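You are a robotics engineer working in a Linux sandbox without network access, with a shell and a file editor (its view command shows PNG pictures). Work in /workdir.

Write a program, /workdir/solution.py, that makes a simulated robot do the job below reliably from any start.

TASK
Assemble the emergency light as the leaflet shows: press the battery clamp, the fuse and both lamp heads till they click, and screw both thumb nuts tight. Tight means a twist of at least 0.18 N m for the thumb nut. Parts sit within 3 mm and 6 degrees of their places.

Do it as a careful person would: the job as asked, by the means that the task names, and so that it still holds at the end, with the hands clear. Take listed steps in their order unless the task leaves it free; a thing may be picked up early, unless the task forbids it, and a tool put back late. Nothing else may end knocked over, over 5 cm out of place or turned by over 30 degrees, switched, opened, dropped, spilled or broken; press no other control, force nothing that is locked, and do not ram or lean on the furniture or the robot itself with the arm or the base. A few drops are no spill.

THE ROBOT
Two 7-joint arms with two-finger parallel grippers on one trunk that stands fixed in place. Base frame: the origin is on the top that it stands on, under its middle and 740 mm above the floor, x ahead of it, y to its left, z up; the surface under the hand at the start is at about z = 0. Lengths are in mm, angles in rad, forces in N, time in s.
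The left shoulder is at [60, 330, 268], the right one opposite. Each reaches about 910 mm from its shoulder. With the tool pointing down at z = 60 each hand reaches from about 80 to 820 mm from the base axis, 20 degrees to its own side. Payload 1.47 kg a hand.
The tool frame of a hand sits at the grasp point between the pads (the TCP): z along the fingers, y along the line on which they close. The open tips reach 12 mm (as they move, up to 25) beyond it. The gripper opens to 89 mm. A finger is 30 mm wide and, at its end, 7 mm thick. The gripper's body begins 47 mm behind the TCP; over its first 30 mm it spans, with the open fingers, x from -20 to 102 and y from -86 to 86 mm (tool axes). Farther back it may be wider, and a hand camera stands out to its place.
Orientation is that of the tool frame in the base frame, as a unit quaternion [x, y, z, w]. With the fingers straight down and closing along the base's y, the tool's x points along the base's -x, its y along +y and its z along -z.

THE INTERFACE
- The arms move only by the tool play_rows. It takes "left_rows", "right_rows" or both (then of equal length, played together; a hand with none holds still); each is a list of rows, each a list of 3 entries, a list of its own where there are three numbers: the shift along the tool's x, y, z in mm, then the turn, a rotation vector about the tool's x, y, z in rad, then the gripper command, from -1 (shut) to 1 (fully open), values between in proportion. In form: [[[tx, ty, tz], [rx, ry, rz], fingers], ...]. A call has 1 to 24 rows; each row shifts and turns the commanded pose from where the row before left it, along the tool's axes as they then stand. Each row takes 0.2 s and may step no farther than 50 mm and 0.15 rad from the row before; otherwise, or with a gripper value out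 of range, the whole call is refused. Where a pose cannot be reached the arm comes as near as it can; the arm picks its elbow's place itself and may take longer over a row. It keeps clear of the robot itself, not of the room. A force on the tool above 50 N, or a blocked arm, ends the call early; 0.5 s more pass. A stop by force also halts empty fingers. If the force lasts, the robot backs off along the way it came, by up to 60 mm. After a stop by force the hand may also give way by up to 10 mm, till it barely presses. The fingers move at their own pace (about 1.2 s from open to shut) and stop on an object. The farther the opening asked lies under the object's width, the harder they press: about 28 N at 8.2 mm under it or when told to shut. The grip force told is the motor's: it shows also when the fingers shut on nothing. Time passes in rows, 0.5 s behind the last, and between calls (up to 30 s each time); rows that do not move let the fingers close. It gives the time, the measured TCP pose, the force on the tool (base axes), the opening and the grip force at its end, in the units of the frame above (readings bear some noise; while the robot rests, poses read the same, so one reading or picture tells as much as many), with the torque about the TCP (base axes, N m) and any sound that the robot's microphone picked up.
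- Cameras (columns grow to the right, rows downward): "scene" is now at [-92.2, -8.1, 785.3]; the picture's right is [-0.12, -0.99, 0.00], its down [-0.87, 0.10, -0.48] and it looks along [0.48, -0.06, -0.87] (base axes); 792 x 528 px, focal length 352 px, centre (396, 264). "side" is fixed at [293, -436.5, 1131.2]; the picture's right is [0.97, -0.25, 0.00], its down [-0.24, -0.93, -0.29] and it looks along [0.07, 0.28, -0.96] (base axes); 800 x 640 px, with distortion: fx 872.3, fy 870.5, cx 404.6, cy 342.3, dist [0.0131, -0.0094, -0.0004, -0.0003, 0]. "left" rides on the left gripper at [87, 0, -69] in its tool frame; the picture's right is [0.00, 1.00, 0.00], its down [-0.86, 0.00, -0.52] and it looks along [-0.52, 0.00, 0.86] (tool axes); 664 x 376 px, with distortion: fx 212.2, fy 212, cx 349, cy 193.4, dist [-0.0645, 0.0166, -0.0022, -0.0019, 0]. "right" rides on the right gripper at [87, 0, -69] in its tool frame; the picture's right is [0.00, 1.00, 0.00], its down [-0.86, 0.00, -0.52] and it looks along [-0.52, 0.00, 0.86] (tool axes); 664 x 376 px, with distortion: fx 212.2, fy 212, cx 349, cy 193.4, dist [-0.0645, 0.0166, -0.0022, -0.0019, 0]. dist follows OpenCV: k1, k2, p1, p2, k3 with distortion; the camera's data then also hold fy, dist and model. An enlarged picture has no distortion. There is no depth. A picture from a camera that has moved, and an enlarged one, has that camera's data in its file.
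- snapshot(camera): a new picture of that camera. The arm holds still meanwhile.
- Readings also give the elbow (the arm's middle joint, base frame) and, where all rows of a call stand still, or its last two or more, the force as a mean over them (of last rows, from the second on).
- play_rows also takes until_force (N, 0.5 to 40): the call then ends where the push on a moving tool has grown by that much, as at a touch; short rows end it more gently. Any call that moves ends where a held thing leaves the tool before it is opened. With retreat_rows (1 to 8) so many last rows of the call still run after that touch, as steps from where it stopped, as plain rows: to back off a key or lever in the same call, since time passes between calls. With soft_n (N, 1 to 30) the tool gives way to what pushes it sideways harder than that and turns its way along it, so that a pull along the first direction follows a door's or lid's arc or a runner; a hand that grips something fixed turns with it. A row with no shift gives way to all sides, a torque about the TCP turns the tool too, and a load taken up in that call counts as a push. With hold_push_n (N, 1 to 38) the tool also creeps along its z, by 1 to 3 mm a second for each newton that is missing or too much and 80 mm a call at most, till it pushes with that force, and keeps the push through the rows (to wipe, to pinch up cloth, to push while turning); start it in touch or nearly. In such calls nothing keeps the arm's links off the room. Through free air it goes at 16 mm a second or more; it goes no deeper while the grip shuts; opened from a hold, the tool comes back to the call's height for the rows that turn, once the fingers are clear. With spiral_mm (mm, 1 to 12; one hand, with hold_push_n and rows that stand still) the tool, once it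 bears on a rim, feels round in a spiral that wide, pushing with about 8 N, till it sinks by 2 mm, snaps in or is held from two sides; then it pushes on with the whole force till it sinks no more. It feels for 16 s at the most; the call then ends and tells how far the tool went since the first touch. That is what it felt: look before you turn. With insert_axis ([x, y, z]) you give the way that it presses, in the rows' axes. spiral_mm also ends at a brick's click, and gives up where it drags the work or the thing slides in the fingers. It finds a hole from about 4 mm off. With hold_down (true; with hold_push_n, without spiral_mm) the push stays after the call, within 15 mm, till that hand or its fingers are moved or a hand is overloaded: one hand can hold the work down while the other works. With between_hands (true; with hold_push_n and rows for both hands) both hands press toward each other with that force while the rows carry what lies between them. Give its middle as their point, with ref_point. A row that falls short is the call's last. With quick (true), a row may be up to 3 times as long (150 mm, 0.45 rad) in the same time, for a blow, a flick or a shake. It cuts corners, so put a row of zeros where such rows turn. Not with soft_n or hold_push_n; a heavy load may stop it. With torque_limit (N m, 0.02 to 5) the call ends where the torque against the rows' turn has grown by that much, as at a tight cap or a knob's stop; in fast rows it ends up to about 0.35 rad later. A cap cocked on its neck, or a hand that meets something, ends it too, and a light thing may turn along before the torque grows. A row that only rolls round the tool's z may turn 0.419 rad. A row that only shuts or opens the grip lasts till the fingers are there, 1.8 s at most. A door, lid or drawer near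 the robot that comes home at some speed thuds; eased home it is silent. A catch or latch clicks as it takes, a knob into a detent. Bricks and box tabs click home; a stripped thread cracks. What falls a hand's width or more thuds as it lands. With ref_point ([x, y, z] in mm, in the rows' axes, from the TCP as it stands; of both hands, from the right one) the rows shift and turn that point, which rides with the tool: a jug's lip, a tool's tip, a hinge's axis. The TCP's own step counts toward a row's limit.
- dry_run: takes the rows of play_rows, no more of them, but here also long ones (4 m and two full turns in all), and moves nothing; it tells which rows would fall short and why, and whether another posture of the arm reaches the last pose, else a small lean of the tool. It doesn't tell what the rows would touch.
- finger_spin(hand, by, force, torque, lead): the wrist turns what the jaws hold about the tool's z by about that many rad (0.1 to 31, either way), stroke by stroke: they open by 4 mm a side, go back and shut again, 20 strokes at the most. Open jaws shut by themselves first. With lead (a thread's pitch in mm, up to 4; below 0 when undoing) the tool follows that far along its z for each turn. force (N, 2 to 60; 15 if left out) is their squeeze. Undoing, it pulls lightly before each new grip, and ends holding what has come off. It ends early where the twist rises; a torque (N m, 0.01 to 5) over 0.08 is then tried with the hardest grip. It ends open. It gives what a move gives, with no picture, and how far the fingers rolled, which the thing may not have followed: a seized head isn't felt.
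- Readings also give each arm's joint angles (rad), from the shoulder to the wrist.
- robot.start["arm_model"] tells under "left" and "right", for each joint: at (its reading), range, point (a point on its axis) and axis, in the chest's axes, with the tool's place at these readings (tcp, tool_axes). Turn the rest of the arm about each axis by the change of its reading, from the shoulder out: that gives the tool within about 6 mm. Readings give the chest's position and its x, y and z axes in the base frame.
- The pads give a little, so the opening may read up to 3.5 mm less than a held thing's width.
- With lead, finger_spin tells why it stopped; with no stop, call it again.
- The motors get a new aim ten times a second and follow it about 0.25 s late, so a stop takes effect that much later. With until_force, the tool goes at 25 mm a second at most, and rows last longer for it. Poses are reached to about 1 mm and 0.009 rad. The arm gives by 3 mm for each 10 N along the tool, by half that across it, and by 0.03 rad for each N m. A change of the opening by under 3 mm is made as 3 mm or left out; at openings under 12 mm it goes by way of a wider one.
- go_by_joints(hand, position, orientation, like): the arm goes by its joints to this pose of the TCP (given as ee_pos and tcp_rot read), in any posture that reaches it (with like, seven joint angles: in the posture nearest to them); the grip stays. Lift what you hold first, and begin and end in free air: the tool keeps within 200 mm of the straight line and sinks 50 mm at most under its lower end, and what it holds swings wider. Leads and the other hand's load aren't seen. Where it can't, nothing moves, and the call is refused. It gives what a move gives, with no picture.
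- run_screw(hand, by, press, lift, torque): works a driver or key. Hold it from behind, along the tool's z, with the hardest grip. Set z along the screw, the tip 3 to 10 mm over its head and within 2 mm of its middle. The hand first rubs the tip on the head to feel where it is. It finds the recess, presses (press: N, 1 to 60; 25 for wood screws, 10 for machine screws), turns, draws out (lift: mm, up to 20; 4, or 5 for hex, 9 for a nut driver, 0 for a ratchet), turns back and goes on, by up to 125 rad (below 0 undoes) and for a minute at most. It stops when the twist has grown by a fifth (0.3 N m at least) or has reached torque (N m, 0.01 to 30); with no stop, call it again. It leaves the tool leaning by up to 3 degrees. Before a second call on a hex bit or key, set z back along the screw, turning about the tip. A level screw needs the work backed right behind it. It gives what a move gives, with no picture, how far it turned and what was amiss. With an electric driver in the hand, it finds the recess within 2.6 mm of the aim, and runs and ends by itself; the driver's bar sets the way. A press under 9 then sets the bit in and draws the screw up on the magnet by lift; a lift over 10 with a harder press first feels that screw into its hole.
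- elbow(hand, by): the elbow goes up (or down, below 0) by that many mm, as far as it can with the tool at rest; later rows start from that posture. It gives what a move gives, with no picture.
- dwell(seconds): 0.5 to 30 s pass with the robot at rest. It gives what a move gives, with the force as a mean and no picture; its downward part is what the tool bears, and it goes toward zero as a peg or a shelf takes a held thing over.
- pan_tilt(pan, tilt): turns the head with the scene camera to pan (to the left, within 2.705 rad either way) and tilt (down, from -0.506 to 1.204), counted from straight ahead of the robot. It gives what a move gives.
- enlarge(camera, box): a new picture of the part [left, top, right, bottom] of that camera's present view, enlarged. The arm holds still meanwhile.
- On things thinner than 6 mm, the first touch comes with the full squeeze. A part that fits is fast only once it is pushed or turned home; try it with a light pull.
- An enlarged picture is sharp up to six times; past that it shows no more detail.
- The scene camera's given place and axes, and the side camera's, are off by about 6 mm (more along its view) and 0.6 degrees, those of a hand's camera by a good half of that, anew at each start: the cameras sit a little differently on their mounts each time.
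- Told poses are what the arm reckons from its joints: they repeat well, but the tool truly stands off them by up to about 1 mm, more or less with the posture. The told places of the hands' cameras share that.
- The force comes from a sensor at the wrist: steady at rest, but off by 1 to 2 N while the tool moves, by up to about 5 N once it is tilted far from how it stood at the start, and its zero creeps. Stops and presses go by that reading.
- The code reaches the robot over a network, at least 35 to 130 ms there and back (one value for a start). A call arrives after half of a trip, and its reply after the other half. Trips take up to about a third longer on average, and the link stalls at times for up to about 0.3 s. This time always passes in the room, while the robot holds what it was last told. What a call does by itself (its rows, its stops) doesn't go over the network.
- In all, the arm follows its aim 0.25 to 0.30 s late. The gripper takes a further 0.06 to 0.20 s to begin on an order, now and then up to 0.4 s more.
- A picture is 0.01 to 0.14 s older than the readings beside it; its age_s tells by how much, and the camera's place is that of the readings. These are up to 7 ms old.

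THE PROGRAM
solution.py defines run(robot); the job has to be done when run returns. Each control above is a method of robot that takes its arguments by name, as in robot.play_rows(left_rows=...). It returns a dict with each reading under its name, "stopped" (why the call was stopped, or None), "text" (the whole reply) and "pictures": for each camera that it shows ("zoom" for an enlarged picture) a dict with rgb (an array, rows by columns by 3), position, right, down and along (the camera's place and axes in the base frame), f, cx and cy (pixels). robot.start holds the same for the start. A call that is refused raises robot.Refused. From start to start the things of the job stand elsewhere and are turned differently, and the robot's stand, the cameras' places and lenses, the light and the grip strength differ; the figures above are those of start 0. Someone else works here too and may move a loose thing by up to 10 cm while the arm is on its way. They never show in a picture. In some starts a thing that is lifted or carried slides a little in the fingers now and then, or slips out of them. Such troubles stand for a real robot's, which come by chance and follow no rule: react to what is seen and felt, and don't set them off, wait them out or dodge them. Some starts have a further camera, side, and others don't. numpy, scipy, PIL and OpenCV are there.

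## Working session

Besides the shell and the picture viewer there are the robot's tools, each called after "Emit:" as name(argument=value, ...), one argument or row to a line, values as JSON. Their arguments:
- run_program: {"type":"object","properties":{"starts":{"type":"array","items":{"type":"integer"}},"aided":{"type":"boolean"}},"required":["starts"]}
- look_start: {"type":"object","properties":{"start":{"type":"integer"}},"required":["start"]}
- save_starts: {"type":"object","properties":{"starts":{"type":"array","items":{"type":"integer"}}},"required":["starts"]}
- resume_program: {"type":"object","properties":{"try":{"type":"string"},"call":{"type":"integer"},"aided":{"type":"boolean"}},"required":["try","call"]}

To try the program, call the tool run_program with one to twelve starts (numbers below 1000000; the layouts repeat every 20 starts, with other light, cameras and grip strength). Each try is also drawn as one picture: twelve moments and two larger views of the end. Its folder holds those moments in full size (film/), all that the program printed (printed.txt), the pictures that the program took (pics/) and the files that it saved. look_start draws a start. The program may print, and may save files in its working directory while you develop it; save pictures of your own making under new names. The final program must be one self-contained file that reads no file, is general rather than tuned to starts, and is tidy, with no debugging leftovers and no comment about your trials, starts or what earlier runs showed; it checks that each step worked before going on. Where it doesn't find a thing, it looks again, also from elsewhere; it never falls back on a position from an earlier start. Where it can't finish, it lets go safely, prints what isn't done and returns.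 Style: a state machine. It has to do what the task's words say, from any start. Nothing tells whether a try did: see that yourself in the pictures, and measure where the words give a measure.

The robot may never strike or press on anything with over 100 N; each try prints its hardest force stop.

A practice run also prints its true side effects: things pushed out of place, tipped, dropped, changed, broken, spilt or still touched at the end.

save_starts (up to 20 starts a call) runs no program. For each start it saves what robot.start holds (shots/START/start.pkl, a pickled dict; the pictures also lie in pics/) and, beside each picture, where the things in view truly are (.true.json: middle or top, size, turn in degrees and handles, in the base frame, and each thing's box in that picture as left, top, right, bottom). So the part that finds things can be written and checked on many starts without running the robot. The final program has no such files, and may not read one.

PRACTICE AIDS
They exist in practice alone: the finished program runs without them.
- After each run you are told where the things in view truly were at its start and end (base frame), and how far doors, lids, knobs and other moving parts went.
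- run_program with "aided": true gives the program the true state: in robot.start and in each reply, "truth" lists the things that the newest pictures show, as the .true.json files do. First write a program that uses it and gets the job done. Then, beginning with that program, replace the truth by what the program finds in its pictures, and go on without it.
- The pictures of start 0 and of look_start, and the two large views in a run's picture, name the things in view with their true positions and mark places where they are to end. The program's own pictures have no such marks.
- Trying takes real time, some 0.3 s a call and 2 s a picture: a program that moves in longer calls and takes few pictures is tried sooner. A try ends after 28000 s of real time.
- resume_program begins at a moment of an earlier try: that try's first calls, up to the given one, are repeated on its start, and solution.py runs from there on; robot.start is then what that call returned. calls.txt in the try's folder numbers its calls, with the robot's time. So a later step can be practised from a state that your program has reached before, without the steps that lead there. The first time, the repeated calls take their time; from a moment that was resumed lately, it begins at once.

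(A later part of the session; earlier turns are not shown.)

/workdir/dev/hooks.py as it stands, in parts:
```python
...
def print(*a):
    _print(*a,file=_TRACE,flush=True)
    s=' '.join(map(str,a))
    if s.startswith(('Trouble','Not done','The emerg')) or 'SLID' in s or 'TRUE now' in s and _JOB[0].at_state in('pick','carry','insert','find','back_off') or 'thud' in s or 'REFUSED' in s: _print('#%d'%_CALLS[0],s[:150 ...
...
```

Emit:
run_program(
  starts=[0,2,3,4,5,7,8,9],
  aided=true,
)

```text
start 0: the program ran to its end; ended at 420 s after 295 calls; force stops 0; side effects: none; picture: runs/008_start0/film.png
truly, at the start (base frame, mm): emergency light housing middle [453.0, 46.0, 37.0], turned -90.0 degrees; backup battery middle [317.0, -316.0, 26.0], turned -95.0 degrees; charger board middle [325.0, -227.0, 18.0], turned -95.0 degrees; test plunger middle [389.0, -393.0, 29.0], turned -95.0 degrees; light cover middle [348.0, 282.0, 18.0], turned 1.0 degrees; battery clamp middle [311.0, -393.0, 20.0], turned -95.0 degrees; blade fuse middle [238.0, -355.0, 14.0], turned -95.0 degrees; thumb nut middle [251.0, -210.0, 11.0], turned -95.0 degrees; lamp head middle [403.0, -228.0, 33.0], turned -95.0 degrees; thumb nut middle [245.0, -280.0, 11.0], turned -95.0 degrees; lamp head middle [396.0, -313.0, 33.0], turned -95.0 degrees; light parts tray middle [323.0, -302.0, 10.0], turned -95.0 degrees; emergency light leaflet middle [585.0, -344.0, 133.0], turned -90.0 degrees
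truly, at the end (base frame, mm): emergency light housing middle [453.0, 46.0, 37.0], turned -90.0 degrees; backup battery middle [453.0, 86.0, 28.0], turned -90.0 degrees; charger board middle [453.0, 5.0, 26.0], turned -90.0 degrees; test plunger middle [390.0, -392.0, 29.0], turned -95.0 degrees; light cover middle [348.0, 282.0, 18.0], turned 1.0 degrees; battery clamp middle [453.0, 86.0, 38.0], turned -90.0 degrees; blade fuse middle [239.0, -355.0, 14.0], turned -95.0 degrees; thumb nut middle [251.0, -210.0, 11.0], turned -95.0 degrees; lamp head middle [403.0, -228.0, 33.0], turned -95.0 degrees; thumb nut middle [246.0, -280.0, 11.0], turned -95.0 degrees; lamp head middle [396.0, -313.0, 33.0], turned -95.0 degrees; light parts tray middle [324.0, -302.0, 10.0], turned -95.0 degrees; emergency light leaflet middle [585.0, -344.0, 133.0], turned -90.0 degrees
#201 Trouble in pick: the fuse is not in the fingers
#208 Trouble in pick: the fuse is not where it was seen
#214 Trouble in pick: the fuse is not where it was seen
#229 Trouble in pick: the fuse is not in the fingers
#236 Trouble in pick: the fuse is not where it was seen
#242 Trouble in pick: the fuse is not where it was seen
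#257 Trouble in pick: the fuse is not in the fingers
#264 Trouble in pick: the fuse is not where it was seen
#270 Trouble in pick: the fuse is not where it was seen
#285 Trouble in pick: the fuse is not in the fingers
#292 Trouble in pick: the fuse is not where it was seen
#295 Not done: fuse
#295 Not done: test plunger
#295 Not done: cover
#295 Not done: thumb nut
#295 Not done: thumb nut
#295 Not done: lamp head
#295 Not done: lamp head

start 2: the program ran to its end; ended at 1005 s after 572 calls; force stops 0; side effects: none; picture: runs/008_start2/film.png
truly, at the start (base frame, mm): emergency light housing middle [490.0, 79.0, 37.0], turned -70.0 degrees; backup battery middle [374.0, -268.0, 26.0], turned -91.0 degrees; charger board middle [375.0, -178.0, 18.0], turned -91.0 degrees; test plunger middle [451.0, -339.0, 29.0], turned -91.0 degrees; light cover middle [393.0, 348.0, 18.0], turned 11.0 degrees; battery clamp middle [372.0, -345.0, 20.0], turned -91.0 degrees; blade fuse middle [298.0, -311.0, 14.0], turned -91.0 degrees; thumb nut middle [300.0, -166.0, 11.0], turned -91.0 degrees; lamp head middle [453.0, -174.0, 33.0], turned -91.0 degrees; thumb nut middle [299.0, -236.0, 11.0], turned -91.0 degrees; lamp head middle [452.0, -259.0, 33.0], turned -91.0 degrees; light parts tray middle [379.0, -253.0, 10.0], turned -91.0 degrees; emergency light leaflet middle [628.0, -336.0, 133.0], turned -88.0 degrees
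truly, at the end (base frame, mm): emergency light housing middle [489.0, 80.0, 37.0], turned -69.0 degrees; backup battery middle [474.0, 117.0, 28.0], turned -69.0 degrees; charger board middle [503.0, 41.0, 26.0], turned -70.0 degrees; test plunger middle [489.0, 79.0, 42.0], turned -71.0 degrees; light cover middle [488.0, 80.0, 42.0], turned 111.0 degrees; battery clamp middle [474.0, 117.0, 38.0], turned -69.0 degrees; blade fuse middle [488.0, 35.0, 27.0], turned -70.0 degrees; thumb nut middle [460.0, 156.0, 66.0], turned -92.0 degrees; lamp head middle [444.0, 199.0, 54.0], turned -70.0 degrees; thumb nut middle [517.0, 3.0, 66.0], turned -103.0 degrees; lamp head middle [534.0, -40.0, 54.0], turned -71.0 degrees; light parts tray middle [379.0, -253.0, 10.0], turned -91.0 degrees; emergency light leaflet middle [628.0, -336.0, 133.0], turned -88.0 degrees
#572 The emergency light is assembled.

start 3: the program ran to its end; ended at 1028 s after 570 calls; force stops 0; side effects: none; picture: runs/008_start3/film.png
truly, at the start (base frame, mm): emergency light housing middle [498.0, 77.0, 37.0], turned -96.0 degrees; backup battery middle [361.0, -259.0, 26.0], turned -96.0 degrees; charger board middle [371.0, -169.0, 18.0], turned -96.0 degrees; test plunger middle [430.0, -337.0, 29.0], turned -96.0 degrees; light cover middle [400.0, 349.0, 18.0], turned 6.0 degrees; battery clamp middle [352.0, -335.0, 20.0], turned -96.0 degrees; blade fuse middle [281.0, -295.0, 14.0], turned -96.0 degrees; thumb nut middle [297.0, -151.0, 11.0], turned -96.0 degrees; lamp head middle [449.0, -173.0, 33.0], turned -96.0 degrees; thumb nut middle [289.0, -221.0, 11.0], turned -96.0 degrees; lamp head middle [439.0, -258.0, 33.0], turned -96.0 degrees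; light parts tray middle [367.0, -245.0, 10.0], turned -96.0 degrees; emergency light leaflet middle [623.0, -314.0, 133.0], turned -91.0 degrees
truly, at the end (base frame, mm): emergency light housing middle [497.0, 78.0, 37.0], turned -96.0 degrees; backup battery middle [501.0, 117.0, 28.0], turned -96.0 degrees; charger board middle [493.0, 36.0, 26.0], turned -96.0 degrees; test plunger middle [497.0, 77.0, 42.0], turned -103.0 degrees; light cover middle [496.0, 78.0, 42.0], turned 84.0 degrees; battery clamp middle [501.0, 117.0, 38.0], turned -96.0 degrees; blade fuse middle [477.0, 38.0, 27.0], turned 84.0 degrees; thumb nut middle [505.0, 159.0, 66.0], turned -126.0 degrees; lamp head middle [510.0, 205.0, 54.0], turned -102.0 degrees; thumb nut middle [488.0, -4.0, 66.0], turned -124.0 degrees; lamp head middle [484.0, -50.0, 54.0], turned -103.0 degrees; light parts tray middle [367.0, -245.0, 10.0], turned -96.0 degrees; emergency light leaflet middle [623.0, -314.0, 133.0], turned -91.0 degrees
#324   TRUE held light cover off(tool) [0.5, 0.4, 5.6] tilt 0 SLID
#570 The emergency light is assembled.

start 4: the program ran to its end; ended at 1008 s after 556 calls; force stops 0; side effects: none; picture: runs/008_start4/film.png
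truly, at the start (base frame, mm): emergency light housing middle [506.0, 73.0, 37.0], turned -96.0 degrees; backup battery middle [365.0, -270.0, 26.0], turned -97.0 degrees; charger board middle [377.0, -180.0, 18.0], turned -97.0 degrees; test plunger middle [434.0, -349.0, 29.0], turned -97.0 degrees; light cover middle [387.0, 333.0, 18.0], turned 11.0 degrees; battery clamp middle [355.0, -346.0, 20.0], turned -97.0 degrees; blade fuse middle [285.0, -305.0, 14.0], turned -97.0 degrees; thumb nut middle [304.0, -161.0, 11.0], turned -97.0 degrees; lamp head middle [455.0, -185.0, 33.0], turned -97.0 degrees; thumb nut middle [295.0, -230.0, 11.0], turned -97.0 degrees; lamp head middle [444.0, -270.0, 33.0], turned -97.0 degrees; light parts tray middle [372.0, -256.0, 10.0], turned -97.0 degrees; emergency light leaflet middle [634.0, -330.0, 133.0], turned -90.0 degrees
truly, at the end (base frame, mm): emergency light housing middle [505.0, 73.0, 37.0], turned -96.0 degrees; backup battery middle [509.0, 113.0, 28.0], turned -96.0 degrees; charger board middle [501.0, 32.0, 26.0], turned -96.0 degrees; test plunger middle [505.0, 73.0, 42.0], turned -104.0 degrees; light cover middle [504.0, 74.0, 42.0], turned 84.0 degrees; battery clamp middle [509.0, 113.0, 38.0], turned -96.0 degrees; blade fuse middle [485.0, 34.0, 28.0], turned 83.0 degrees; thumb nut middle [513.0, 155.0, 66.0], turned -128.0 degrees; lamp head middle [518.0, 201.0, 54.0], turned -103.0 degrees; thumb nut middle [496.0, -8.0, 66.0], turned -126.0 degrees; lamp head middle [492.0, -54.0, 54.0], turned -103.0 degrees; light parts tray middle [372.0, -256.0, 10.0], turned -97.0 degrees; emergency light leaflet middle [634.0, -330.0, 133.0], turned -90.0 degrees
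#196 Trouble in pick: the fuse is not where it was seen
#202 Trouble in pick: the fuse is not where it was seen
#556 The emergency light is assembled.

start 5: the program ran to its end; ended at 1117 s after 632 calls; force stops 0; side effects: none; picture: runs/008_start5/film.png
truly, at the start (base frame, mm): emergency light housing middle [496.0, 66.0, 37.0], turned -83.0 degrees; backup battery middle [369.0, -266.0, 26.0], turned -94.0 degrees; charger board middle [375.0, -176.0, 18.0], turned -94.0 degrees; test plunger middle [442.0, -341.0, 29.0], turned -94.0 degrees; light cover middle [409.0, 320.0, 18.0], turned -3.0 degrees; battery clamp middle [364.0, -342.0, 20.0], turned -94.0 degrees; blade fuse middle [291.0, -305.0, 14.0], turned -94.0 degrees; thumb nut middle [301.0, -161.0, 11.0], turned -94.0 degrees; lamp head middle [453.0, -176.0, 33.0], turned -94.0 degrees; thumb nut middle [296.0, -231.0, 11.0], turned -94.0 degrees; lamp head middle [447.0, -261.0, 33.0], turned -94.0 degrees; light parts tray middle [375.0, -251.0, 10.0], turned -94.0 degrees; emergency light leaflet middle [622.0, -320.0, 133.0], turned -90.0 degrees
truly, at the end (base frame, mm): emergency light housing middle [495.0, 67.0, 37.0], turned -83.0 degrees; backup battery middle [490.0, 106.0, 28.0], turned -83.0 degrees; charger board middle [499.0, 26.0, 26.0], turned -83.0 degrees; test plunger middle [495.0, 66.0, 42.0], turned -100.0 degrees; light cover middle [495.0, 67.0, 42.0], turned 97.0 degrees; battery clamp middle [491.0, 106.0, 38.0], turned -84.0 degrees; blade fuse middle [484.0, 24.0, 24.0], turned 97.0 degrees; thumb nut middle [486.0, 148.0, 66.0], turned -95.0 degrees; lamp head middle [480.0, 194.0, 54.0], turned -87.0 degrees; thumb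 nut middle [505.0, -15.0, 66.0], turned -96.0 degrees; lamp head middle [510.0, -61.0, 54.0], turned -88.0 degrees; light parts tray middle [375.0, -251.0, 10.0], turned -94.0 degrees; emergency light leaflet middle [622.0, -320.0, 133.0], turned -90.0 degrees
#195 Trouble in pick: the fuse is not where it was seen
#632 The emergency light is assembled.

start 7: the program ran to its end; ended at 1054 s after 579 calls; force stops 0; side effects: none; picture: runs/008_start7/film.png
truly, at the start (base frame, mm): emergency light housing middle [491.0, -13.0, 37.0], turned -98.0 degrees; backup battery middle [363.0, -350.0, 26.0], turned -92.0 degrees; charger board middle [367.0, -260.0, 18.0], turned -92.0 degrees; test plunger middle [438.0, -424.0, 29.0], turned -92.0 degrees; light cover middle [385.0, 253.0, 18.0], turned -16.0 degrees; battery clamp middle [360.0, -427.0, 20.0], turned -92.0 degrees; blade fuse middle [286.0, -392.0, 14.0], turned -92.0 degrees; thumb nut middle [292.0, -247.0, 11.0], turned -92.0 degrees; lamp head middle [445.0, -259.0, 33.0], turned -92.0 degrees; thumb nut middle [289.0, -317.0, 11.0], turned -92.0 degrees; lamp head middle [441.0, -344.0, 33.0], turned -92.0 degrees; emergency light leaflet middle [611.0, -447.0, 133.0], turned -91.0 degrees; light parts tray middle [368.0, -336.0, 10.0], turned -92.0 degrees
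truly, at the end (base frame, mm): emergency light housing middle [488.0, -13.0, 37.0], turned -98.0 degrees; backup battery middle [494.0, 26.0, 28.0], turned -98.0 degrees; charger board middle [483.0, -54.0, 26.0], turned -98.0 degrees; test plunger middle [488.0, -13.0, 42.0], turned -101.0 degrees; light cover middle [488.0, -12.0, 42.0], turned 82.0 degrees; battery clamp middle [494.0, 27.0, 38.0], turned -99.0 degrees; blade fuse middle [467.0, -52.0, 28.0], turned -99.0 degrees; thumb nut middle [500.0, 68.0, 66.0], turned -110.0 degrees; lamp head middle [507.0, 114.0, 54.0], turned -101.0 degrees; thumb nut middle [476.0, -94.0, 66.0], turned -112.0 degrees; lamp head middle [470.0, -140.0, 54.0], turned -101.0 degrees; light parts tray middle [369.0, -336.0, 10.0], turned -92.0 degrees; emergency light leaflet middle [611.0, -447.0, 133.0], turned -91.0 degrees
#91   TRUE now battery clamp [410.0, -395.0, 20.0] yaw -90.0 tilt 0
#91 Trouble in pick: the battery clamp is not where it was seen
#579 The emergency light is assembled.

start 8: the program ran to its end; ended at 1078 s after 592 calls; force stops 0; side effects: none; picture: runs/008_start8/film.png
truly, at the start (base frame, mm): emergency light housing middle [495.0, 69.0, 37.0], turned -95.0 degrees; backup battery middle [371.0, -263.0, 26.0], turned -90.0 degrees; charger board middle [370.0, -173.0, 18.0], turned -90.0 degrees; test plunger middle [449.0, -332.0, 29.0], turned -90.0 degrees; light cover middle [388.0, 332.0, 18.0], turned 4.0 degrees; battery clamp middle [371.0, -340.0, 20.0], turned -90.0 degrees; blade fuse middle [296.0, -308.0, 14.0], turned -90.0 degrees; thumb nut middle [295.0, -163.0, 11.0], turned -90.0 degrees; lamp head middle [448.0, -167.0, 33.0], turned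 -90.0 degrees; thumb nut middle [296.0, -233.0, 11.0], turned -90.0 degrees; lamp head middle [449.0, -252.0, 33.0], turned -90.0 degrees; light parts tray middle [376.0, -248.0, 10.0], turned -90.0 degrees; emergency light leaflet middle [628.0, -327.0, 133.0], turned -91.0 degrees
truly, at the end (base frame, mm): emergency light housing middle [493.0, 69.0, 37.0], turned -95.0 degrees; backup battery middle [497.0, 109.0, 28.0], turned -95.0 degrees; charger board middle [490.0, 29.0, 26.0], turned -95.0 degrees; test plunger middle [494.0, 69.0, 42.0], turned -95.0 degrees; light cover middle [493.0, 70.0, 42.0], turned 85.0 degrees; battery clamp middle [497.0, 109.0, 38.0], turned -95.0 degrees; blade fuse middle [474.0, 30.0, 28.0], turned -96.0 degrees; thumb nut middle [501.0, 151.0, 66.0], turned -109.0 degrees; lamp head middle [505.0, 197.0, 54.0], turned -95.0 degrees; thumb nut middle [486.0, -12.0, 66.0], turned -114.0 degrees; lamp head middle [482.0, -58.0, 54.0], turned -95.0 degrees; light parts tray middle [376.0, -248.0, 10.0], turned -90.0 degrees; emergency light leaflet middle [628.0, -327.0, 133.0], turned -91.0 degrees
#194 Trouble in pick: the fuse is not where it was seen
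#592 The emergency light is assembled.

start 9: the program ran to its end; ended at 1047 s after 569 calls; force stops 0; side effects: none; picture: runs/008_start9/film.png
truly, at the start (base frame, mm): emergency light housing middle [482.0, 71.0, 37.0], turned -91.0 degrees; backup battery middle [385.0, -255.0, 26.0], turned -90.0 degrees; charger board middle [385.0, -165.0, 18.0], turned -90.0 degrees; test plunger middle [463.0, -325.0, 29.0], turned -90.0 degrees; light cover middle [405.0, 349.0, 18.0], turned 4.0 degrees; battery clamp middle [385.0, -332.0, 20.0], turned -90.0 degrees; blade fuse middle [310.0, -300.0, 14.0], turned -90.0 degrees; thumb nut middle [310.0, -155.0, 11.0], turned -90.0 degrees; lamp head middle [463.0, -160.0, 33.0], turned -90.0 degrees; thumb nut middle [310.0, -225.0, 11.0], turned -90.0 degrees; lamp head middle [463.0, -245.0, 33.0], turned -90.0 degrees; light parts tray middle [390.0, -240.0, 10.0], turned -90.0 degrees; emergency light leaflet middle [626.0, -323.0, 133.0], turned -90.0 degrees
truly, at the end (base frame, mm): emergency light housing middle [482.0, 71.0, 37.0], turned -91.0 degrees; backup battery middle [483.0, 111.0, 28.0], turned -92.0 degrees; charger board middle [481.0, 30.0, 26.0], turned -91.0 degrees; test plunger middle [481.0, 71.0, 42.0], turned -91.0 degrees; light cover middle [481.0, 72.0, 42.0], turned 89.0 degrees; battery clamp middle [483.0, 111.0, 38.0], turned -92.0 degrees; blade fuse middle [465.0, 30.0, 28.0], turned -91.0 degrees; thumb nut middle [484.0, 153.0, 66.0], turned -110.0 degrees; lamp head middle [485.0, 199.0, 54.0], turned -91.0 degrees; thumb nut middle [480.0, -11.0, 66.0], turned -112.0 degrees; lamp head middle [479.0, -56.0, 54.0], turned -91.0 degrees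; light parts tray middle [390.0, -240.0, 10.0], turned -90.0 degrees; emergency light leaflet middle [626.0, -323.0, 133.0], turned -90.0 degrees
#569 The emergency light is assembled.
```

```bash
cd /workdir; awk '/== pick fuse/{c++} c==1' runs/008_start0/trace.txt | cut -c1-150 | head -24; echo ......; awk '/== carry fuse/{f=1} /== find test/{f=0} f' runs/008_start5/trace.txt | sed -E 's/ [0-9.]+s$//' | cut -c1-140
```

```text
== pick fuse #191
   #192 t262 r go_by_joints/pick p[236.5, -364.7, 139.6] F[0.6, -0.4, 0.0] gap 29.2/0.1 
   #193 t263 r rows/travel p[237.3, -365.3, 139.8] F[0.5, -0.5, -0.1] gap 29.2/0.1 
   #194 t264 r rows/set_gap p[237.3, -365.3, 139.9] F[0.5, -0.3, 0.1] gap 18.1/0.0 
  fit/sight_part d [0.39, -0.56, 0.05] r[0.005, 0.001, 0.073] at [238.5, -355.3, 4.1] share 1.00 n74 d056 0.0s
  locate/sight_part d [0.4, -0.56, 0.05] r[0.006, 0.001, 0.083] at [238.5, -355.3, 4.0] share 1.00 n74 d057 0.2s
   #196 t265 r rows/move p[237.4, -365.3, 140.1] F[0.4, -0.2, 0.2] gap 18.1/0.0 
   #197 t270 r rows/move{'until_force': 5} p[237.4, -366.1, 58.8] F[0.4, -0.2, 0.4] gap 18.1/0.1 
  fit/sight_part d [0.24, 0.09, 0.03] r[0.0, -0.0, 0.002] at [238.6, -355.5, 4.0] share 0.83 n74 d058 0.0s
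   #199 t272 r rows/move p[237.4, -366.1, 54.8] F[0.3, -0.3, 0.0] gap 18.1/0.0 
   #200 t274 r rows/move{'until_force': 5} p[237.4, -366.2, 38.7] F[0.4, 0.2, 0.1] gap 18.1/0.0 
   #201 t275 r rows/set_gap p[237.4, -366.2, 38.7] F[0.3, -0.1, 0.3] gap 8.8/28.1 
Trouble in pick: the fuse is not in the fingers
== back_off fuse #201
   #202 t276 r rows/set_gap p[237.4, -366.2, 38.7] F[0.3, 0.0, -0.1] gap 17.2/0.0 
   #203 t278 r rows/move p[237.4, -366.3, 62.7] F[0.3, -0.3, -0.1] gap 17.2/0.0 
   #204 t280 r rows/move p[237.7, -366.6, 149.5] F[-0.1, -0.2, -0.3] gap 17.2/0.0 
== find fuse #204
......
== carry fuse #207
   #208 t295 r rows/move p[291.6, -300.5, 62.9] F[0.5, 0.2, -0.2] gap 5.1/26.4 
   #209 t297 r rows/move p[291.1, -300.6, 139.6] F[0.4, 0.2, 0.0] gap 5.1/26.3 
   #210 t302 r go_by_joints/carry p[485.5, 17.4, 139.8] F[0.4, 0.0, 0.1] gap 5.1/27.0 
   #211 t303 r rows/travel p[485.3, 17.1, 139.8] F[0.7, 0.0, -0.3] gap 5.1/26.3 
  TRUE held blade fuse off(tool) [-0.9, 0.3, -0.1] tilt 0 
  fit/sight_held d [0.17, -0.32, 0.15] r[0.002, -0.002, -0.002] at [484.4, 22.6, 105.1] share 0.94 n81 d061
  TRUE held blade fuse off(tool) [-0.8, 0.6, 0.1] tilt 0 
  locate/sight_housing d [-0.56, -0.38, -0.04] r[0.0, -0.0, 0.001] at [495.1, 65.8, -0.0] share 0.92 n545 d062
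  fit/sight_housing d [0.05, 0.04, -0.01] r[-0.0, -0.0, -0.0] at [495.2, 65.8, -0.1] share 0.98 n208 d063
   #214 t304 r rows/move p[485.2, 18.2, 139.4] F[0.3, 0.1, -0.2] gap 5.1/26.6 
== insert fuse #214
   #215 t309 r rows/move{'until_force': 5} p[484.9, 17.6, 69.9] F[0.5, 0.0, 0.0] gap 5.1/27.0 
  TRUE held blade fuse off(tool) [-0.1, 1.1, -0.6] tilt 0 
  fit/sight_held d [-0.01, 0.1, -0.02] r[0.003, 0.001, -0.003] at [484.1, 23.2, 35.1] share 0.95 n86 d064
  locate/sight_housing d [-0.18, 0.12, -0.12] r[-0.0, 0.0, -0.001] at [495.3, 65.9, -0.1] share 0.93 n328 d065
  fit/sight_housing d [0.15, 0.07, -0.01] r[-0.0, 0.0, 0.0] at [495.4, 65.8, -0.1] share 0.91 n92 d066
   #217 t311 r rows/move{'until_force': 5} p[485.0, 17.6, 65.2] F[0.5, 0.4, 0.0] gap 5.1/26.7 
   #218 t312 r rows/press p[485.0, 17.7, 63.3] F[0.7, 0.4, -0.1] gap 5.1/26.6 
   #219 t313 r rows/press p[484.9, 17.5, 62.1] F[0.7, -0.1, -0.4] gap 5.1/27.1 
   #220 t314 r rows/press p[485.0, 17.7, 60.0] F[0.6, 0.2, 0.1] gap 5.1/26.6 
   #221 t314 r rows/press p[485.1, 17.8, 59.6] F[0.5, 0.0, 1.1] gap 5.1/27.1 
   #222 t315 r rows/press p[485.0, 17.7, 59.1] F[-0.4, -0.4, 3.3] gap 5.1/26.6 
   #223 t316 r rows/press p[484.7, 17.3, 58.8] F[1.1, 1.2, 4.5] gap 5.1/26.4 
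   #224 t317 r rows/press p[484.6, 17.3, 58.6] F[1.3, 0.8, 5.5] gap 5.1/26.3 
   #225 t318 r rows/press p[484.7, 17.4, 57.8] F[0.2, 1.6, 8.1] gap 5.1/26.1 
   #226 t319 r rows/press p[484.6, 17.4, 57.7] F[0.5, 1.3, 9.6] gap 5.1/26.6 
   #227 t320 r rows/press p[484.7, 17.4, 57.4] F[-1.0, 0.2, 13.4] gap 5.1/27.0 
   #228 t321 r rows/press p[484.6, 16.9, 57.3] F[-0.2, 1.3, 15.5] gap 5.1/26.1 
   #229 t322 r rows/press p[484.5, 16.9, 57.0] F[-0.1, 0.9, 18.3] gap 5.1/26.5 
   #230 t323 r rows/press p[484.6, 17.1, 55.9] F[-1.0, 0.2, 20.9] gap 5.1/26.6 
   #231 t324 r rows/press p[484.5, 17.1, 55.7] F[-1.4, -0.6, 23.5] gap 5.1/27.0 
   #232 t324 r rows/press p[484.5, 17.1, 55.4] F[-1.6, -1.2, 25.1] gap 5.1/26.4 
   #233 t325 r rows/press p[484.4, 17.0, 55.4] F[-0.5, -0.9, 24.7] gap 5.1/26.3 
   #234 t326 r rows/press p[484.2, 17.0, 55.4] F[-1.4, -1.4, 26.4] gap 5.1/26.8 
   #235 t327 r rows/press p[484.2, 17.0, 55.2] F[-0.2, -1.7, 27.2] gap 5.1/26.5 
   #236 t329 r rows/press p[484.5, 17.4, 55.3] F[1.8, 2.8, -1.3] gap 5.1/26.7 
   #237 t330 r rows/set_gap p[483.9, 16.6, 56.1] F[-0.9, -0.2, 0.5] gap 13.5/0.1 
== press_home fuse #237
   #238 t332 r rows/move p[484.6, 16.6, 78.2] F[0.4, 0.2, 0.0] gap 14.0/0.0 
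   #239 t333 r rows/set_gap p[484.6, 16.6, 78.1] F[0.5, 0.2, 0.0] gap 0.0/23.1 
   #240 t335 r rows/move p[484.3, 23.0, 73.7] F[0.2, -0.1, 0.1] gap 0.0/22.8 
   #241 t336 r rows/press p[483.9, 23.3, 72.7] F[0.3, 0.3, 0.0] gap 0.0/22.2 
   #242 t337 r rows/press p[484.4, 23.3, 70.6] F[0.2, 0.2, -0.2] gap 0.0/22.3 
   #243 t338 r rows/press p[484.2, 23.3, 69.8] F[0.3, 0.1, 0.2] gap 0.0/22.4 
   #244 t339 r rows/press p[484.4, 23.3, 68.5] F[0.4, 0.2, -0.1] gap 0.0/22.4 
   #245 t340 r rows/press p[484.4, 23.3, 66.5] F[0.7, 0.2, 0.1] gap 0.0/22.2 
   #246 t340 r rows/press p[484.4, 23.0, 65.5] F[0.4, 0.2, 0.2] gap 0.0/22.0 
   #247 t341 r rows/press p[484.7, 23.2, 65.4] F[0.7, -0.5, 3.0] gap 0.0/21.9 
   #248 t342 r rows/press p[483.0, 22.6, 65.4] F[1.3, 0.4, 4.1] gap 0.0/22.0 
   #249 t343 r rows/press p[483.2, 22.6, 65.3] F[-1.0, -0.5, 8.1] gap 0.0/21.7 
   #250 t344 r rows/press p[483.3, 22.5, 65.2] F[-0.4, 0.0, 10.5] gap 0.0/22.1 
   #251 t345 r rows/press p[483.3, 22.5, 65.2] F[-0.7, -0.8, 13.6] gap 0.0/21.9 
   #252 t346 r rows/press p[483.8, 22.9, 65.0] F[-0.4, -1.6, 16.5] gap 0.0/22.2 
   #253 t346 r rows/press p[483.8, 22.8, 65.0] F[0.5, -0.3, 16.5] gap 0.0/22.1 
   #254 t347 r rows/press p[483.9, 22.7, 64.9] F[0.4, -0.1, 20.4] gap 0.0/21.6 
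   #255 t348 r rows/press p[483.6, 22.6, 64.9] F[1.0, -0.2, 22.0] gap 0.0/22.0 
   #256 t349 r rows/press p[483.8, 22.6, 64.8] F[0.0, -1.5, 25.1] gap 0.0/22.1 
   #257 t350 r rows/press p[484.0, 22.5, 64.7] F[0.2, -1.0, 27.5] gap 0.0/21.8 
   #258 t351 r rows/press p[482.6, 22.4, 60.3] F[1.5, 0.7, 23.9] gap 0.0/21.7 heard: snap
   #259 t352 r rows/press p[482.5, 22.6, 61.2] F[0.7, 0.1, 1.5] gap 0.0/22.1 
   #260 t354 r rows/move p[482.9, 22.0, 77.1] F[0.4, 0.0, -0.1] gap 0.0/22.4 
   #261 t356 r rows/set_gap p[482.9, 22.1, 77.1] F[0.3, 0.1, -0.1] gap 34.8/0.0 
== check fuse #261
  TRUE now blade fuse [484.0, 23.0, 26.0] yaw 97.0 tilt 2
   #263 t358 r rows/move p[482.5, 22.1, 101.4] F[0.5, 0.1, -0.3] gap 34.8/0.0 
   #264 t360 r rows/move p[482.6, 22.1, 138.8] F[0.4, 0.1, -0.2] gap 34.8/0.0 
  locate/sight_housing d [0.94, 0.03, 0.08] r[0.0, -0.0, 0.0] at [495.5, 64.9, 0.1] share 0.86 n621 d067
  fit/sight_housing d [-0.35, 0.04, -0.0] r[0.0, -0.0, -0.0] at [495.6, 65.2, 0.1] share 0.94 n237 d068
  fit/check d [-0.62, -0.27, 0.1] r[0.012, 0.012, -0.042] share 0.62 n215 d069
  fit/check d [0.31, -0.4, -2.08] r[0.008, 0.014, -0.022] share 0.86 n158 d070
== press_home fuse #265
   #266 t362 r rows/set_gap p[482.5, 22.1, 138.4] F[0.8, -0.1, 0.0] gap 0.0/22.6 
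   #267 t366 r rows/move p[484.0, 22.5, 71.3] F[0.6, 0.1, -0.2] gap 0.0/22.4 
   #268 t366 r rows/press p[484.1, 22.3, 69.5] F[0.4, 0.5, -0.1] gap 0.0/22.7 
   #269 t367 r rows/press p[483.9, 22.4, 68.3] F[0.4, 0.3, 0.0] gap 0.0/22.6 
   #270 t368 r rows/press p[484.0, 22.8, 67.0] F[0.2, 0.2, 0.0] gap 0.0/22.7 
   #271 t369 r rows/press p[484.3, 22.5, 64.9] F[0.3, 0.0, 0.1] gap 0.0/23.1 
   #272 t370 r rows/press p[484.5, 22.6, 63.9] F[0.3, 0.5, 0.1] gap 0.0/23.6 
   #273 t371 r rows/press p[484.4, 22.4, 62.7] F[0.5, 0.2, 0.0] gap 0.0/23.3 
   #274 t372 r rows/press p[484.7, 22.6, 61.0] F[0.3, -0.2, 0.6] gap 0.0/22.8 
   #275 t373 r rows/press p[484.9, 23.5, 60.8] F[0.9, -0.7, 2.2] gap 0.0/21.6 
   #276 t373 r rows/press p[483.2, 22.9, 60.9] F[2.3, 1.4, 4.0] gap 0.0/22.2 
   #277 t374 r rows/press p[483.3, 22.9, 60.7] F[1.3, 1.3, 6.0] gap 0.0/21.8 
   #278 t375 r rows/press p[483.3, 22.8, 60.7] F[1.5, 2.1, 8.2] gap 0.0/21.9 
   #279 t376 r rows/press p[483.3, 22.8, 60.6] F[0.1, 0.5, 12.0] gap 0.0/21.9 
   #280 t377 r rows/press p[483.5, 22.8, 60.5] F[-1.2, 1.0, 14.6] gap 0.0/21.8 
   #281 t378 r rows/press p[483.5, 22.8, 60.5] F[-1.2, 0.0, 18.1] gap 0.0/21.6 
   #282 t379 r rows/press p[483.6, 22.7, 60.4] F[-0.7, 0.8, 20.2] gap 0.0/21.7 
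   #283 t380 r rows/press p[484.1, 22.8, 60.2] F[-2.0, -0.4, 23.7] gap 0.0/21.9 
   #284 t380 r rows/press p[483.9, 22.7, 60.1] F[-1.2, 0.0, 25.8] gap 0.0/22.2 
   #285 t381 r rows/press p[483.6, 22.6, 59.9] F[-1.5, -0.6, 28.5] gap 0.0/22.4 
   #286 t382 r rows/press p[483.4, 22.4, 59.6] F[-1.2, -0.9, 30.1] gap 0.0/22.1 
   #287 t383 r rows/press p[483.3, 22.3, 59.4] F[-0.7, 0.3, 32.6] gap 0.0/22.0 
   #288 t384 r rows/press p[483.4, 22.4, 59.1] F[-1.8, -0.8, 36.1] gap 0.0/21.5 
   #289 t385 r rows/press p[483.2, 22.4, 59.1] F[-0.6, -1.2, 38.6] gap 0.0/21.9 
   #290 t386 r rows/press p[483.2, 22.3, 58.9] F[-1.0, -0.6, 39.5] gap 0.0/22.2 
   #291 t387 r rows/press p[483.1, 22.3, 58.8] F[-0.3, -0.9, 40.5] gap 0.0/22.1 
   #292 t388 r rows/press p[483.1, 22.3, 58.6] F[-1.2, -1.7, 42.7] gap 0.0/22.0 
   #293 t388 r rows/press p[483.2, 22.2, 57.7] F[-0.4, -2.2, 42.9] gap 0.0/21.6 
   #294 t390 r rows/press p[482.8, 22.2, 58.1] F[0.8, 0.9, 1.6] gap 0.0/22.8 
   #295 t393 r rows/move p[483.6, 21.9, 76.9] F[0.5, 0.2, 0.0] gap 0.0/22.9 
   #296 t394 r rows/set_gap p[483.5, 21.8, 76.8] F[0.5, 0.2, -0.1] gap 34.8/0.0 
== check fuse #296
   #298 t396 r rows/move p[483.2, 21.5, 101.7] F[0.4, 0.4, 0.3] gap 34.8/0.0 
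   #299 t398 r rows/move p[483.0, 22.1, 138.7] F[0.4, 0.0, -0.3] gap 34.8/0.0 
  locate/sight_housing d [-0.11, -0.14, -0.03] r[0.0, -0.0, 0.0] at [495.4, 65.3, -0.0] share 0.84 n630 d071
  fit/sight_housing d [-0.03, 0.04, -0.01] r[-0.0, -0.0, -0.0] at [495.5, 65.4, -0.0] share 0.96 n245 d072
  fit/check d [-1.22, 0.17, 2.75] r[0.024, 0.001, -0.014] share 0.30 n246 d073
  fit/check d [-2.84, -0.49, 0.82] r[0.017, -0.007, -0.029] share 0.82 n246 d074
  fit/check d [-1.32, -0.86, -0.96] r[0.019, -0.009, -0.037] share 0.83 n224 d075
The fuse is in place.
```

```bash
cd /workdir; awk '/== carry cover/{f=1} /== find thumb/{f=0} f' runs/008_start3/trace.txt | sed -E 's/ [0-9.]+s$//' | cut -c1-140 | grep -v 'press p.*F\[.*, -\?0\.[0-9]\] gap'; for r in runs/008_start[2-9]; do echo $r $(grep 'heard' $r/trace.txt | sed -E 's/.*F\[[^,]*,[^,]*, ([^]]*)\] gap ([0-9.]*).*heard: (.*)/\1N(\2,\3)/' | tr '\n' ' '); done
```

```text
== carry cover #319
   #320 t419 l rows/move p[399.1, 348.3, 59.8] F[0.2, -0.3, -1.3] gap 56.0/27.4 
   #321 t421 l rows/move p[398.7, 348.4, 140.3] F[-0.3, -0.3, -1.1] gap 56.0/27.6 
   #322 t424 l go_by_joints/carry p[368.3, 90.0, 140.9] F[-0.5, -0.6, -1.3] gap 56.0/27.7 
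   #323 t425 l rows/travel p[368.4, 90.3, 140.9] F[-0.5, -0.5, -1.3] gap 56.0/27.9 
  TRUE held light cover off(tool) [0.5, 0.4, 5.6] tilt 0 SLID
  fit/sight_held d [0.42, -0.06, -0.03] r[0.001, 0.004, -0.001] at [368.4, 90.1, 105.1] share 0.20 n216 d087
  locate/sight_held d [-0.19, 0.11, -5.55] r[0.001, -0.005, -0.001] at [368.6, 90.5, 99.5] share 0.92 n232 d088
  TRUE held light cover off(tool) [0.3, 0.3, 0.0] tilt 0 
  locate/sight_housing d [-0.72, -0.35, 0.08] r[0.0, -0.0, -0.002] at [497.5, 77.1, 0.1] share 0.84 n1270 d089
  fit/sight_housing d [-0.16, 0.02, -0.01] r[-0.0, -0.0, -0.0] at [497.5, 77.3, 0.1] share 0.89 n289 d090
   #326 t428 l rows/move p[497.7, 76.3, 146.5] F[-0.5, -0.4, -1.5] gap 56.0/27.9 
== insert cover #326
   #327 t431 l rows/move{'until_force': 5} p[497.2, 76.6, 93.5] F[-0.2, -0.1, -1.3] gap 56.0/28.1 
  TRUE held light cover off(tool) [-0.2, 0.7, -0.4] tilt 0 
  fit/sight_held d [0.05, 0.02, 0.07] r[0.0, 0.0, 0.0] at [497.4, 77.1, 52.2] share 0.93 n232 d091
   #329 t433 l rows/move{'until_force': 5} p[497.4, 76.6, 88.6] F[-0.4, -0.3, -1.2] gap 56.0/28.1 
   #330 t434 l rows/press p[497.4, 76.6, 86.8] F[-0.8, -0.2, -1.2] gap 56.0/28.1 
   #332 t436 l rows/press p[497.4, 76.8, 83.7] F[-0.4, -0.1, -1.2] gap 56.0/27.9 
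   #333 t436 l rows/press p[497.5, 76.5, 82.2] F[-0.1, -0.2, -1.0] gap 56.0/27.5 
   #336 t439 l rows/press p[497.3, 76.8, 78.1] F[-0.4, 0.0, -1.4] gap 56.0/27.9 
   #339 t441 l rows/press p[497.2, 76.7, 74.3] F[-0.1, -0.6, -1.2] gap 56.0/28.0 
   #340 t442 l rows/press p[497.2, 76.8, 72.0] F[0.1, -0.3, -1.5] gap 56.0/28.1 
   #341 t443 l rows/press p[498.3, 77.0, 70.4] F[-0.1, -0.1, -1.3] gap 56.0/27.8 
   #342 t444 l rows/press p[497.1, 76.8, 69.2] F[0.0, -0.2, -1.1] gap 56.0/28.3 
   #343 t445 l rows/press p[497.3, 76.9, 67.5] F[0.1, -0.4, -1.1] gap 56.0/27.9 
   #344 t445 l rows/press p[497.3, 76.9, 65.9] F[-0.1, -0.4, -1.3] gap 56.0/27.4 
   #346 t447 l rows/press p[497.5, 76.6, 65.3] F[-1.2, -0.7, 2.1] gap 56.0/28.0 
   #347 t448 l rows/press p[497.2, 76.7, 65.3] F[2.4, -2.2, 4.2] gap 56.0/27.6 
   #348 t449 l rows/press p[497.2, 76.7, 65.3] F[1.5, -1.5, 7.7] gap 56.0/28.1 
   #349 t450 l rows/press p[497.2, 76.8, 65.3] F[3.4, -2.5, 7.9] gap 56.0/27.6 
   #350 t450 l rows/press p[497.3, 76.7, 65.2] F[-2.3, 0.7, 15.7] gap 56.0/27.9 
   #351 t451 l rows/press p[497.2, 77.0, 65.2] F[0.6, -0.4, -1.2] gap 56.0/27.8 
   #352 t452 l rows/set_gap p[497.2, 77.0, 65.3] F[-0.6, -0.2, 0.3] gap 65.5/0.0 
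== check cover #352
   #353 t454 l rows/move p[496.9, 76.5, 88.8] F[0.0, -0.3, 0.2] gap 65.5/0.0 
  TRUE now light cover [497.0, 78.0, 42.0] yaw 84.0 tilt 0
   #355 t457 l rows/move p[497.2, 76.7, 113.3] F[-0.3, 0.0, 0.3] gap 65.5/0.1 
   #356 t458 l rows/move p[497.2, 76.6, 154.2] F[-0.2, -0.2, -0.1] gap 65.5/0.1 
  locate/sight_housing d [0.04, 0.42, 0.01] r[-0.0, 0.0, 0.001] at [497.9, 77.2, 0.0] share 0.64 n90 d092
  fit/sight_housing d [-0.02, 0.01, 0.0] r[-0.0, 0.0, -0.0] at [497.9, 77.2, 0.0] share 0.53 n58 d093
  fit/check d [-0.28, -0.81, 0.02] r[-0.003, -0.003, 0.002] share 0.86 n730 d094
  fit/check d [-0.28, -0.81, 0.01] r[-0.003, -0.003, 0.002] share 0.86 n730 d095
  fit/check d [-0.28, -0.81, 0.01] r[-0.003, -0.003, 0.002] share 0.86 n730 d096
The cover is in place.
runs/008_start2 12.8N(32.8,snap) 24.0N(0.0,snap) 19.4N(51.9,snap) 15.9N(51.9,snap)
runs/008_start3 21.9N(32.8,snap) 23.3N(0.0,snap) 22.1N(51.5,snap) 17.4N(51.5,snap)
runs/008_start4 21.0N(32.8,snap) 19.1N(5.3,snap) 22.1N(51.7,snap) 15.0N(51.7,snap)
runs/008_start5 22.4N(32.7,snap) 23.9N(0.0,snap) 14.8N(51.6,snap) 25.4N(0.0,snap)
runs/008_start7 21.2N(32.8,snap) 20.6N(5.2,snap) 27.6N(0.0,snap) 18.7N(52.0,snap)
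runs/008_start8 17.9N(32.8,snap) 17.1N(5.2,snap) 29.5N(0.0,snap) 26.9N(0.0,snap)
runs/008_start9 19.8N(32.9,snap) 19.3N(5.1,snap) 18.3N(52.1,snap) 28.1N(0.0,snap)
```

```bash
cd /workdir; for k in battery\ \\[ 'battery clamp' charger fuse test cover thumb lamp housing; do echo "$k: $(cat runs/008_start*/trace.txt runs/007_start[16]/printed.txt | grep "spot $k" | python3 -c "
import sys,re
print(' '.join('/'.join(m[1:] for m in re.findall(r'\((\d\.\d+),',l)[:3]) for l in sys.stdin))")"; done; cat dev/t_reach.py; grep -h 'sight_part\|sight_held' runs/008_start*/trace.txt | wc -l
```

```text
battery \[: .58/.27/.24 .63/.27/.27 .61/.31/.26 .62/.26/.25 .65/.29/.27 .6/.27/.24 .65/.28/.27 .66/.28/.26 .57/.32/.3 .66/.3/.25 .6/.27/.24
battery clamp: .8/.32/.31 .83/.25/.24 .83/.23/.23 .84/.22/.2 .82/.29/.27 .79/.28/.27 .84/.29/.28 .83/.25/.24 .85/.34/.31 .82/.33/.26 .85/.21/.21
charger: .57/.2/.18 .68/.21/.19 .62/.21/.18 .67/.2/.19 .65/.21/.19 .61/.21/.17 .67/.19/.19 .67/.21/.19 .64/.21/.2 .68/.21/.19
fuse: .68/.48/.48 .69/.51/.51 .7/.45/.45 .7/.55/.5 .72/.58/.57 .73/.52/.51 .77/.61/.61 .7/.54/.51 .66/.44/.41 .72/.56/.53 .73/.55/.54 .75/.6/.6 .72/.49/.49
test: .77/.34/.22 .78/.32/.28 .75/.2/.19 .78/.32/.32 .67/.4/.25 .77/.32/.2 .76/.43/.23 .71/.38/.18 .76/.37/.36
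cover: .78/.47/.46 .74/.48/.47 .74/.45/.43 .79/.5/.46 .8/.51/.48 .75/.48/.45 .76/.48/.48 .78/.49/.45 .73/.46/.45
thumb: .64/.62/.29 .63/.28/.28 .62/.61/.3 .63/.3/.24 .65/.62/.29 .65/.29/.28 .64/.61/.32 .64/.32/.32 .63/.6/.59 .56/.56/.25 .64/.63/.29 .64/.28/.25 .64/.6/.31 .64/.31/.3 .63/.61/.26 .62/.25/.22 .64/.61/.3 .63/.3/.25
lamp: .81/.8/.13 .81/.13/.12 .8/.79/.17 .8/.16/.15 .78/.77/.24 .77/.24/.23 .82/.8/.14 .81/.14/.14 .82/.8/.11 .82/.12/.11 .83/.81/.12 .83/.13/.12 .81/.78/.14 .82/.14/.14 .8/.79/.2 .81/.21/.2 .8/.69/.14 .8/.14/.13
housing: .7/.49/.41 .72/.45/.41 .72/.45/.42 .71/.45/.45 .72/.44/.42 .72/.5/.44 .72/.44/.44 .72/.45/.42 .69/.5/.39 .7/.44/.4
exec(open('dev/lib.py').read().replace('__file__',"'/workdir/dev/lib.py'"))
import glob
def truth(n):
    out={}
    for f in glob.glob('shots/%d/pics/*.true.json'%n):
        for t in json.load(open(f))['things']:
            out.setdefault(t['name'],{})[tuple(t['centre'])]=t
    return {k:list(v.values()) for k,v in out.items()}
if __name__=='__main__':
  for n in range(20):
    t=truth(n); h=t['emergency light housing'][0]; tr=t['light parts tray'][0]; lf=t['emergency light leaflet'][0]
    H=flat(*h['centre'][:2],0,np.radians(h['yaw'])); Tr=flat(*tr['centre'][:2],0,np.radians(tr['yaw']))
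    d=lambda p,s:int(np.hypot(p[0]-60,p[1]-330*s))
    lamps=[x['centre'] for x in t.get('lamp head',[])]
    print(n,'R->Lsock',d(apply(H,(-128,0,0)),-1),'R->Lstud',d(apply(H,(-82,0,0)),-1),'L->Rsock',d(apply(H,(128,0,0)),1),'L->lamps',[d(p,1) for p in lamps],'lamps in tray',[apply(inv(Tr),p)[:2].round().tolist() for p in lamps],'leaf',lf['centre'],lf['size'],lf['yaw'],lf['tilt'],'tray',tr['centre'][:2],tr['size'])
404
```

```bash
cd /workdir; cat > dev/shares.py <<'E'
import sys,re,collections,numpy as np
S=collections.defaultdict(list)
for run in sys.argv[1:]:
    st=None; prev=None
    for l in open(run+'/trace.txt'):
        if l.startswith('=='):
            m=re.match(r'== (\w+) (.*) #',l); st=m.groups(); prev=None
        m=re.match(r'  (\w+/\w+) d .*share ([\d.]+)',l)
        if m:
            key=(st[1],st[0],m[1])
            if m[1]=='fit/check' and prev==key: S[key].pop()
            S[key].append(float(m[2])); prev=key
for k,v in S.items():
    if k[2]!='fit/sight_housing': print('%-14s %-8s %-22s n%3d'%(k[0],k[1][:8],k[2],len(v)),' '.join('%.2f'%x for x in sorted(v)[:4]),'med %.2f'%np.median(v))
E
python3 dev/shares.py runs/008_start*
```

```text
battery        calibrat locate/calibrate_camera n 80 0.85 0.88 0.88 0.90 med 0.96
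battery        pick     fit/sight_part         n 16 0.97 0.97 0.98 0.99 med 1.00
battery        pick     locate/sight_part      n  8 0.99 1.00 1.00 1.00 med 1.00
battery        carry    fit/sight_held         n  8 0.79 0.80 0.80 0.80 med 0.80
battery        carry    locate/sight_housing   n  8 0.70 0.75 0.81 0.84 med 0.85
battery        insert   fit/sight_held         n  8 0.76 0.78 0.79 0.82 med 0.82
battery        insert   locate/sight_housing   n  8 0.80 0.80 0.83 0.84 med 0.86
battery        check    locate/sight_housing   n  8 0.86 0.88 0.88 0.89 med 0.89
battery        check    fit/check              n  8 0.82 0.83 0.83 0.84 med 0.84
battery clamp  pick     fit/sight_part         n 18 0.00 0.90 0.94 0.94 med 0.96
battery clamp  pick     locate/sight_part      n 10 0.02 0.94 0.94 0.96 med 0.97
battery clamp  carry    fit/sight_held         n  8 0.76 0.88 0.90 0.92 med 0.92
battery clamp  carry    locate/sight_housing   n  8 0.88 0.90 0.90 0.91 med 0.92
battery clamp  insert   fit/sight_held         n  8 0.93 0.93 0.93 0.95 med 0.95
battery clamp  insert   locate/sight_housing   n  8 0.86 0.88 0.91 0.92 med 0.92
battery clamp  check    locate/sight_housing   n  8 0.87 0.90 0.90 0.91 med 0.92
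battery clamp  check    fit/check              n  8 0.95 0.96 0.97 0.97 med 0.97
charger board  pick     fit/sight_part         n 16 0.89 0.92 0.93 0.95 med 0.96
charger board  pick     locate/sight_part      n  8 0.89 0.92 0.93 0.95 med 0.95
charger board  carry    fit/sight_held         n  8 0.75 0.77 0.77 0.78 med 0.78
charger board  carry    locate/sight_housing   n  8 0.83 0.84 0.85 0.92 med 0.92
charger board  insert   fit/sight_held         n  8 0.88 0.89 0.89 0.90 med 0.91
charger board  insert   locate/sight_housing   n  8 0.80 0.85 0.88 0.89 med 0.89
charger board  check    locate/sight_housing   n  8 0.91 0.94 0.95 0.95 med 0.95
charger board  check    fit/check              n  8 0.89 0.91 0.92 0.92 med 0.92
fuse           pick     fit/sight_part         n 33 0.01 0.01 0.02 0.03 med 0.83
fuse           pick     locate/sight_part      n 22 0.09 0.10 0.10 0.10 med 0.65
fuse           carry    fit/sight_held         n  7 0.55 0.81 0.94 0.95 med 0.95
fuse           carry    locate/sight_housing   n  7 0.85 0.90 0.90 0.91 med 0.91
fuse           insert   fit/sight_held         n  7 0.92 0.95 0.95 0.96 med 0.96
fuse           insert   locate/sight_housing   n  7 0.86 0.87 0.88 0.89 med 0.89
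fuse           check    locate/sight_housing   n  8 0.84 0.86 0.87 0.88 med 0.89
fuse           check    fit/check              n  8 0.64 0.74 0.83 0.86 med 0.89
test plunger   pick     fit/sight_part         n 14 0.28 0.76 0.76 0.77 med 0.94
test plunger   pick     locate/sight_part      n  7 0.69 0.78 0.83 0.83 med 0.83
test plunger   carry    fit/sight_held         n  7 0.68 0.80 0.86 0.87 med 0.87
test plunger   carry    locate/sight_housing   n  7 0.87 0.88 0.90 0.92 med 0.92
test plunger   insert   fit/sight_held         n  7 0.77 0.78 0.80 0.80 med 0.80
test plunger   insert   locate/sight_housing   n  7 0.91 0.92 0.94 0.94 med 0.94
test plunger   check    locate/sight_housing   n  7 0.87 0.90 0.91 0.92 med 0.92
test plunger   check    fit/check              n  7 0.89 0.93 0.93 0.93 med 0.93
cover          pick     fit/sight_part         n 14 0.06 0.08 0.12 0.15 med 0.57
cover          pick     locate/sight_part      n  7 0.84 0.86 0.87 0.90 med 0.90
cover          carry    fit/sight_held         n  7 0.20 0.90 0.93 0.93 med 0.93
cover          carry    locate/sight_housing   n  7 0.81 0.84 0.84 0.85 med 0.85
cover          insert   fit/sight_held         n  7 0.91 0.91 0.92 0.93 med 0.93
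cover          check    locate/sight_housing   n  7 0.64 0.66 0.67 0.72 med 0.72
cover          check    fit/check              n  7 0.86 0.86 0.89 0.89 med 0.89
thumb nut      pick     fit/sight_part         n 28 0.43 0.44 0.51 0.82 med 0.88
thumb nut      pick     locate/sight_part      n 14 0.94 0.95 0.96 0.96 med 0.96
thumb nut      carry    fit/sight_held         n 14 0.90 0.93 0.93 0.96 med 0.98
thumb nut      carry    locate/sight_housing   n 14 0.80 0.80 0.80 0.85 med 0.85
thumb nut      insert   fit/sight_held         n 14 0.87 0.88 0.93 0.96 med 0.98
thumb nut      insert   locate/sight_housing   n 14 0.80 0.82 0.85 0.86 med 0.89
thumb nut      check    locate/sight_housing   n 14 0.84 0.85 0.86 0.86 med 0.91
thumb nut      check    fit/check              n 14 0.76 0.77 0.77 0.78 med 0.80
lamp head      pick     fit/sight_part         n 28 0.95 0.95 0.95 0.96 med 0.97
lamp head      pick     locate/sight_part      n 14 0.97 0.97 0.97 0.97 med 0.98
lamp head      carry    fit/sight_held         n 14 0.81 0.86 0.86 0.87 med 0.89
lamp head      carry    locate/sight_housing   n 14 0.68 0.69 0.70 0.71 med 0.76
lamp head      insert   fit/sight_held         n 14 0.78 0.82 0.82 0.83 med 0.87
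lamp head      insert   locate/sight_housing   n 14 0.77 0.78 0.79 0.80 med 0.85
lamp head      check    locate/sight_housing   n 14 0.69 0.71 0.74 0.75 med 0.79
lamp head      check    fit/check              n 14 0.76 0.77 0.77 0.79 med 0.84
cover          carry    locate/sight_held      n  1 0.92 med 0.92
```

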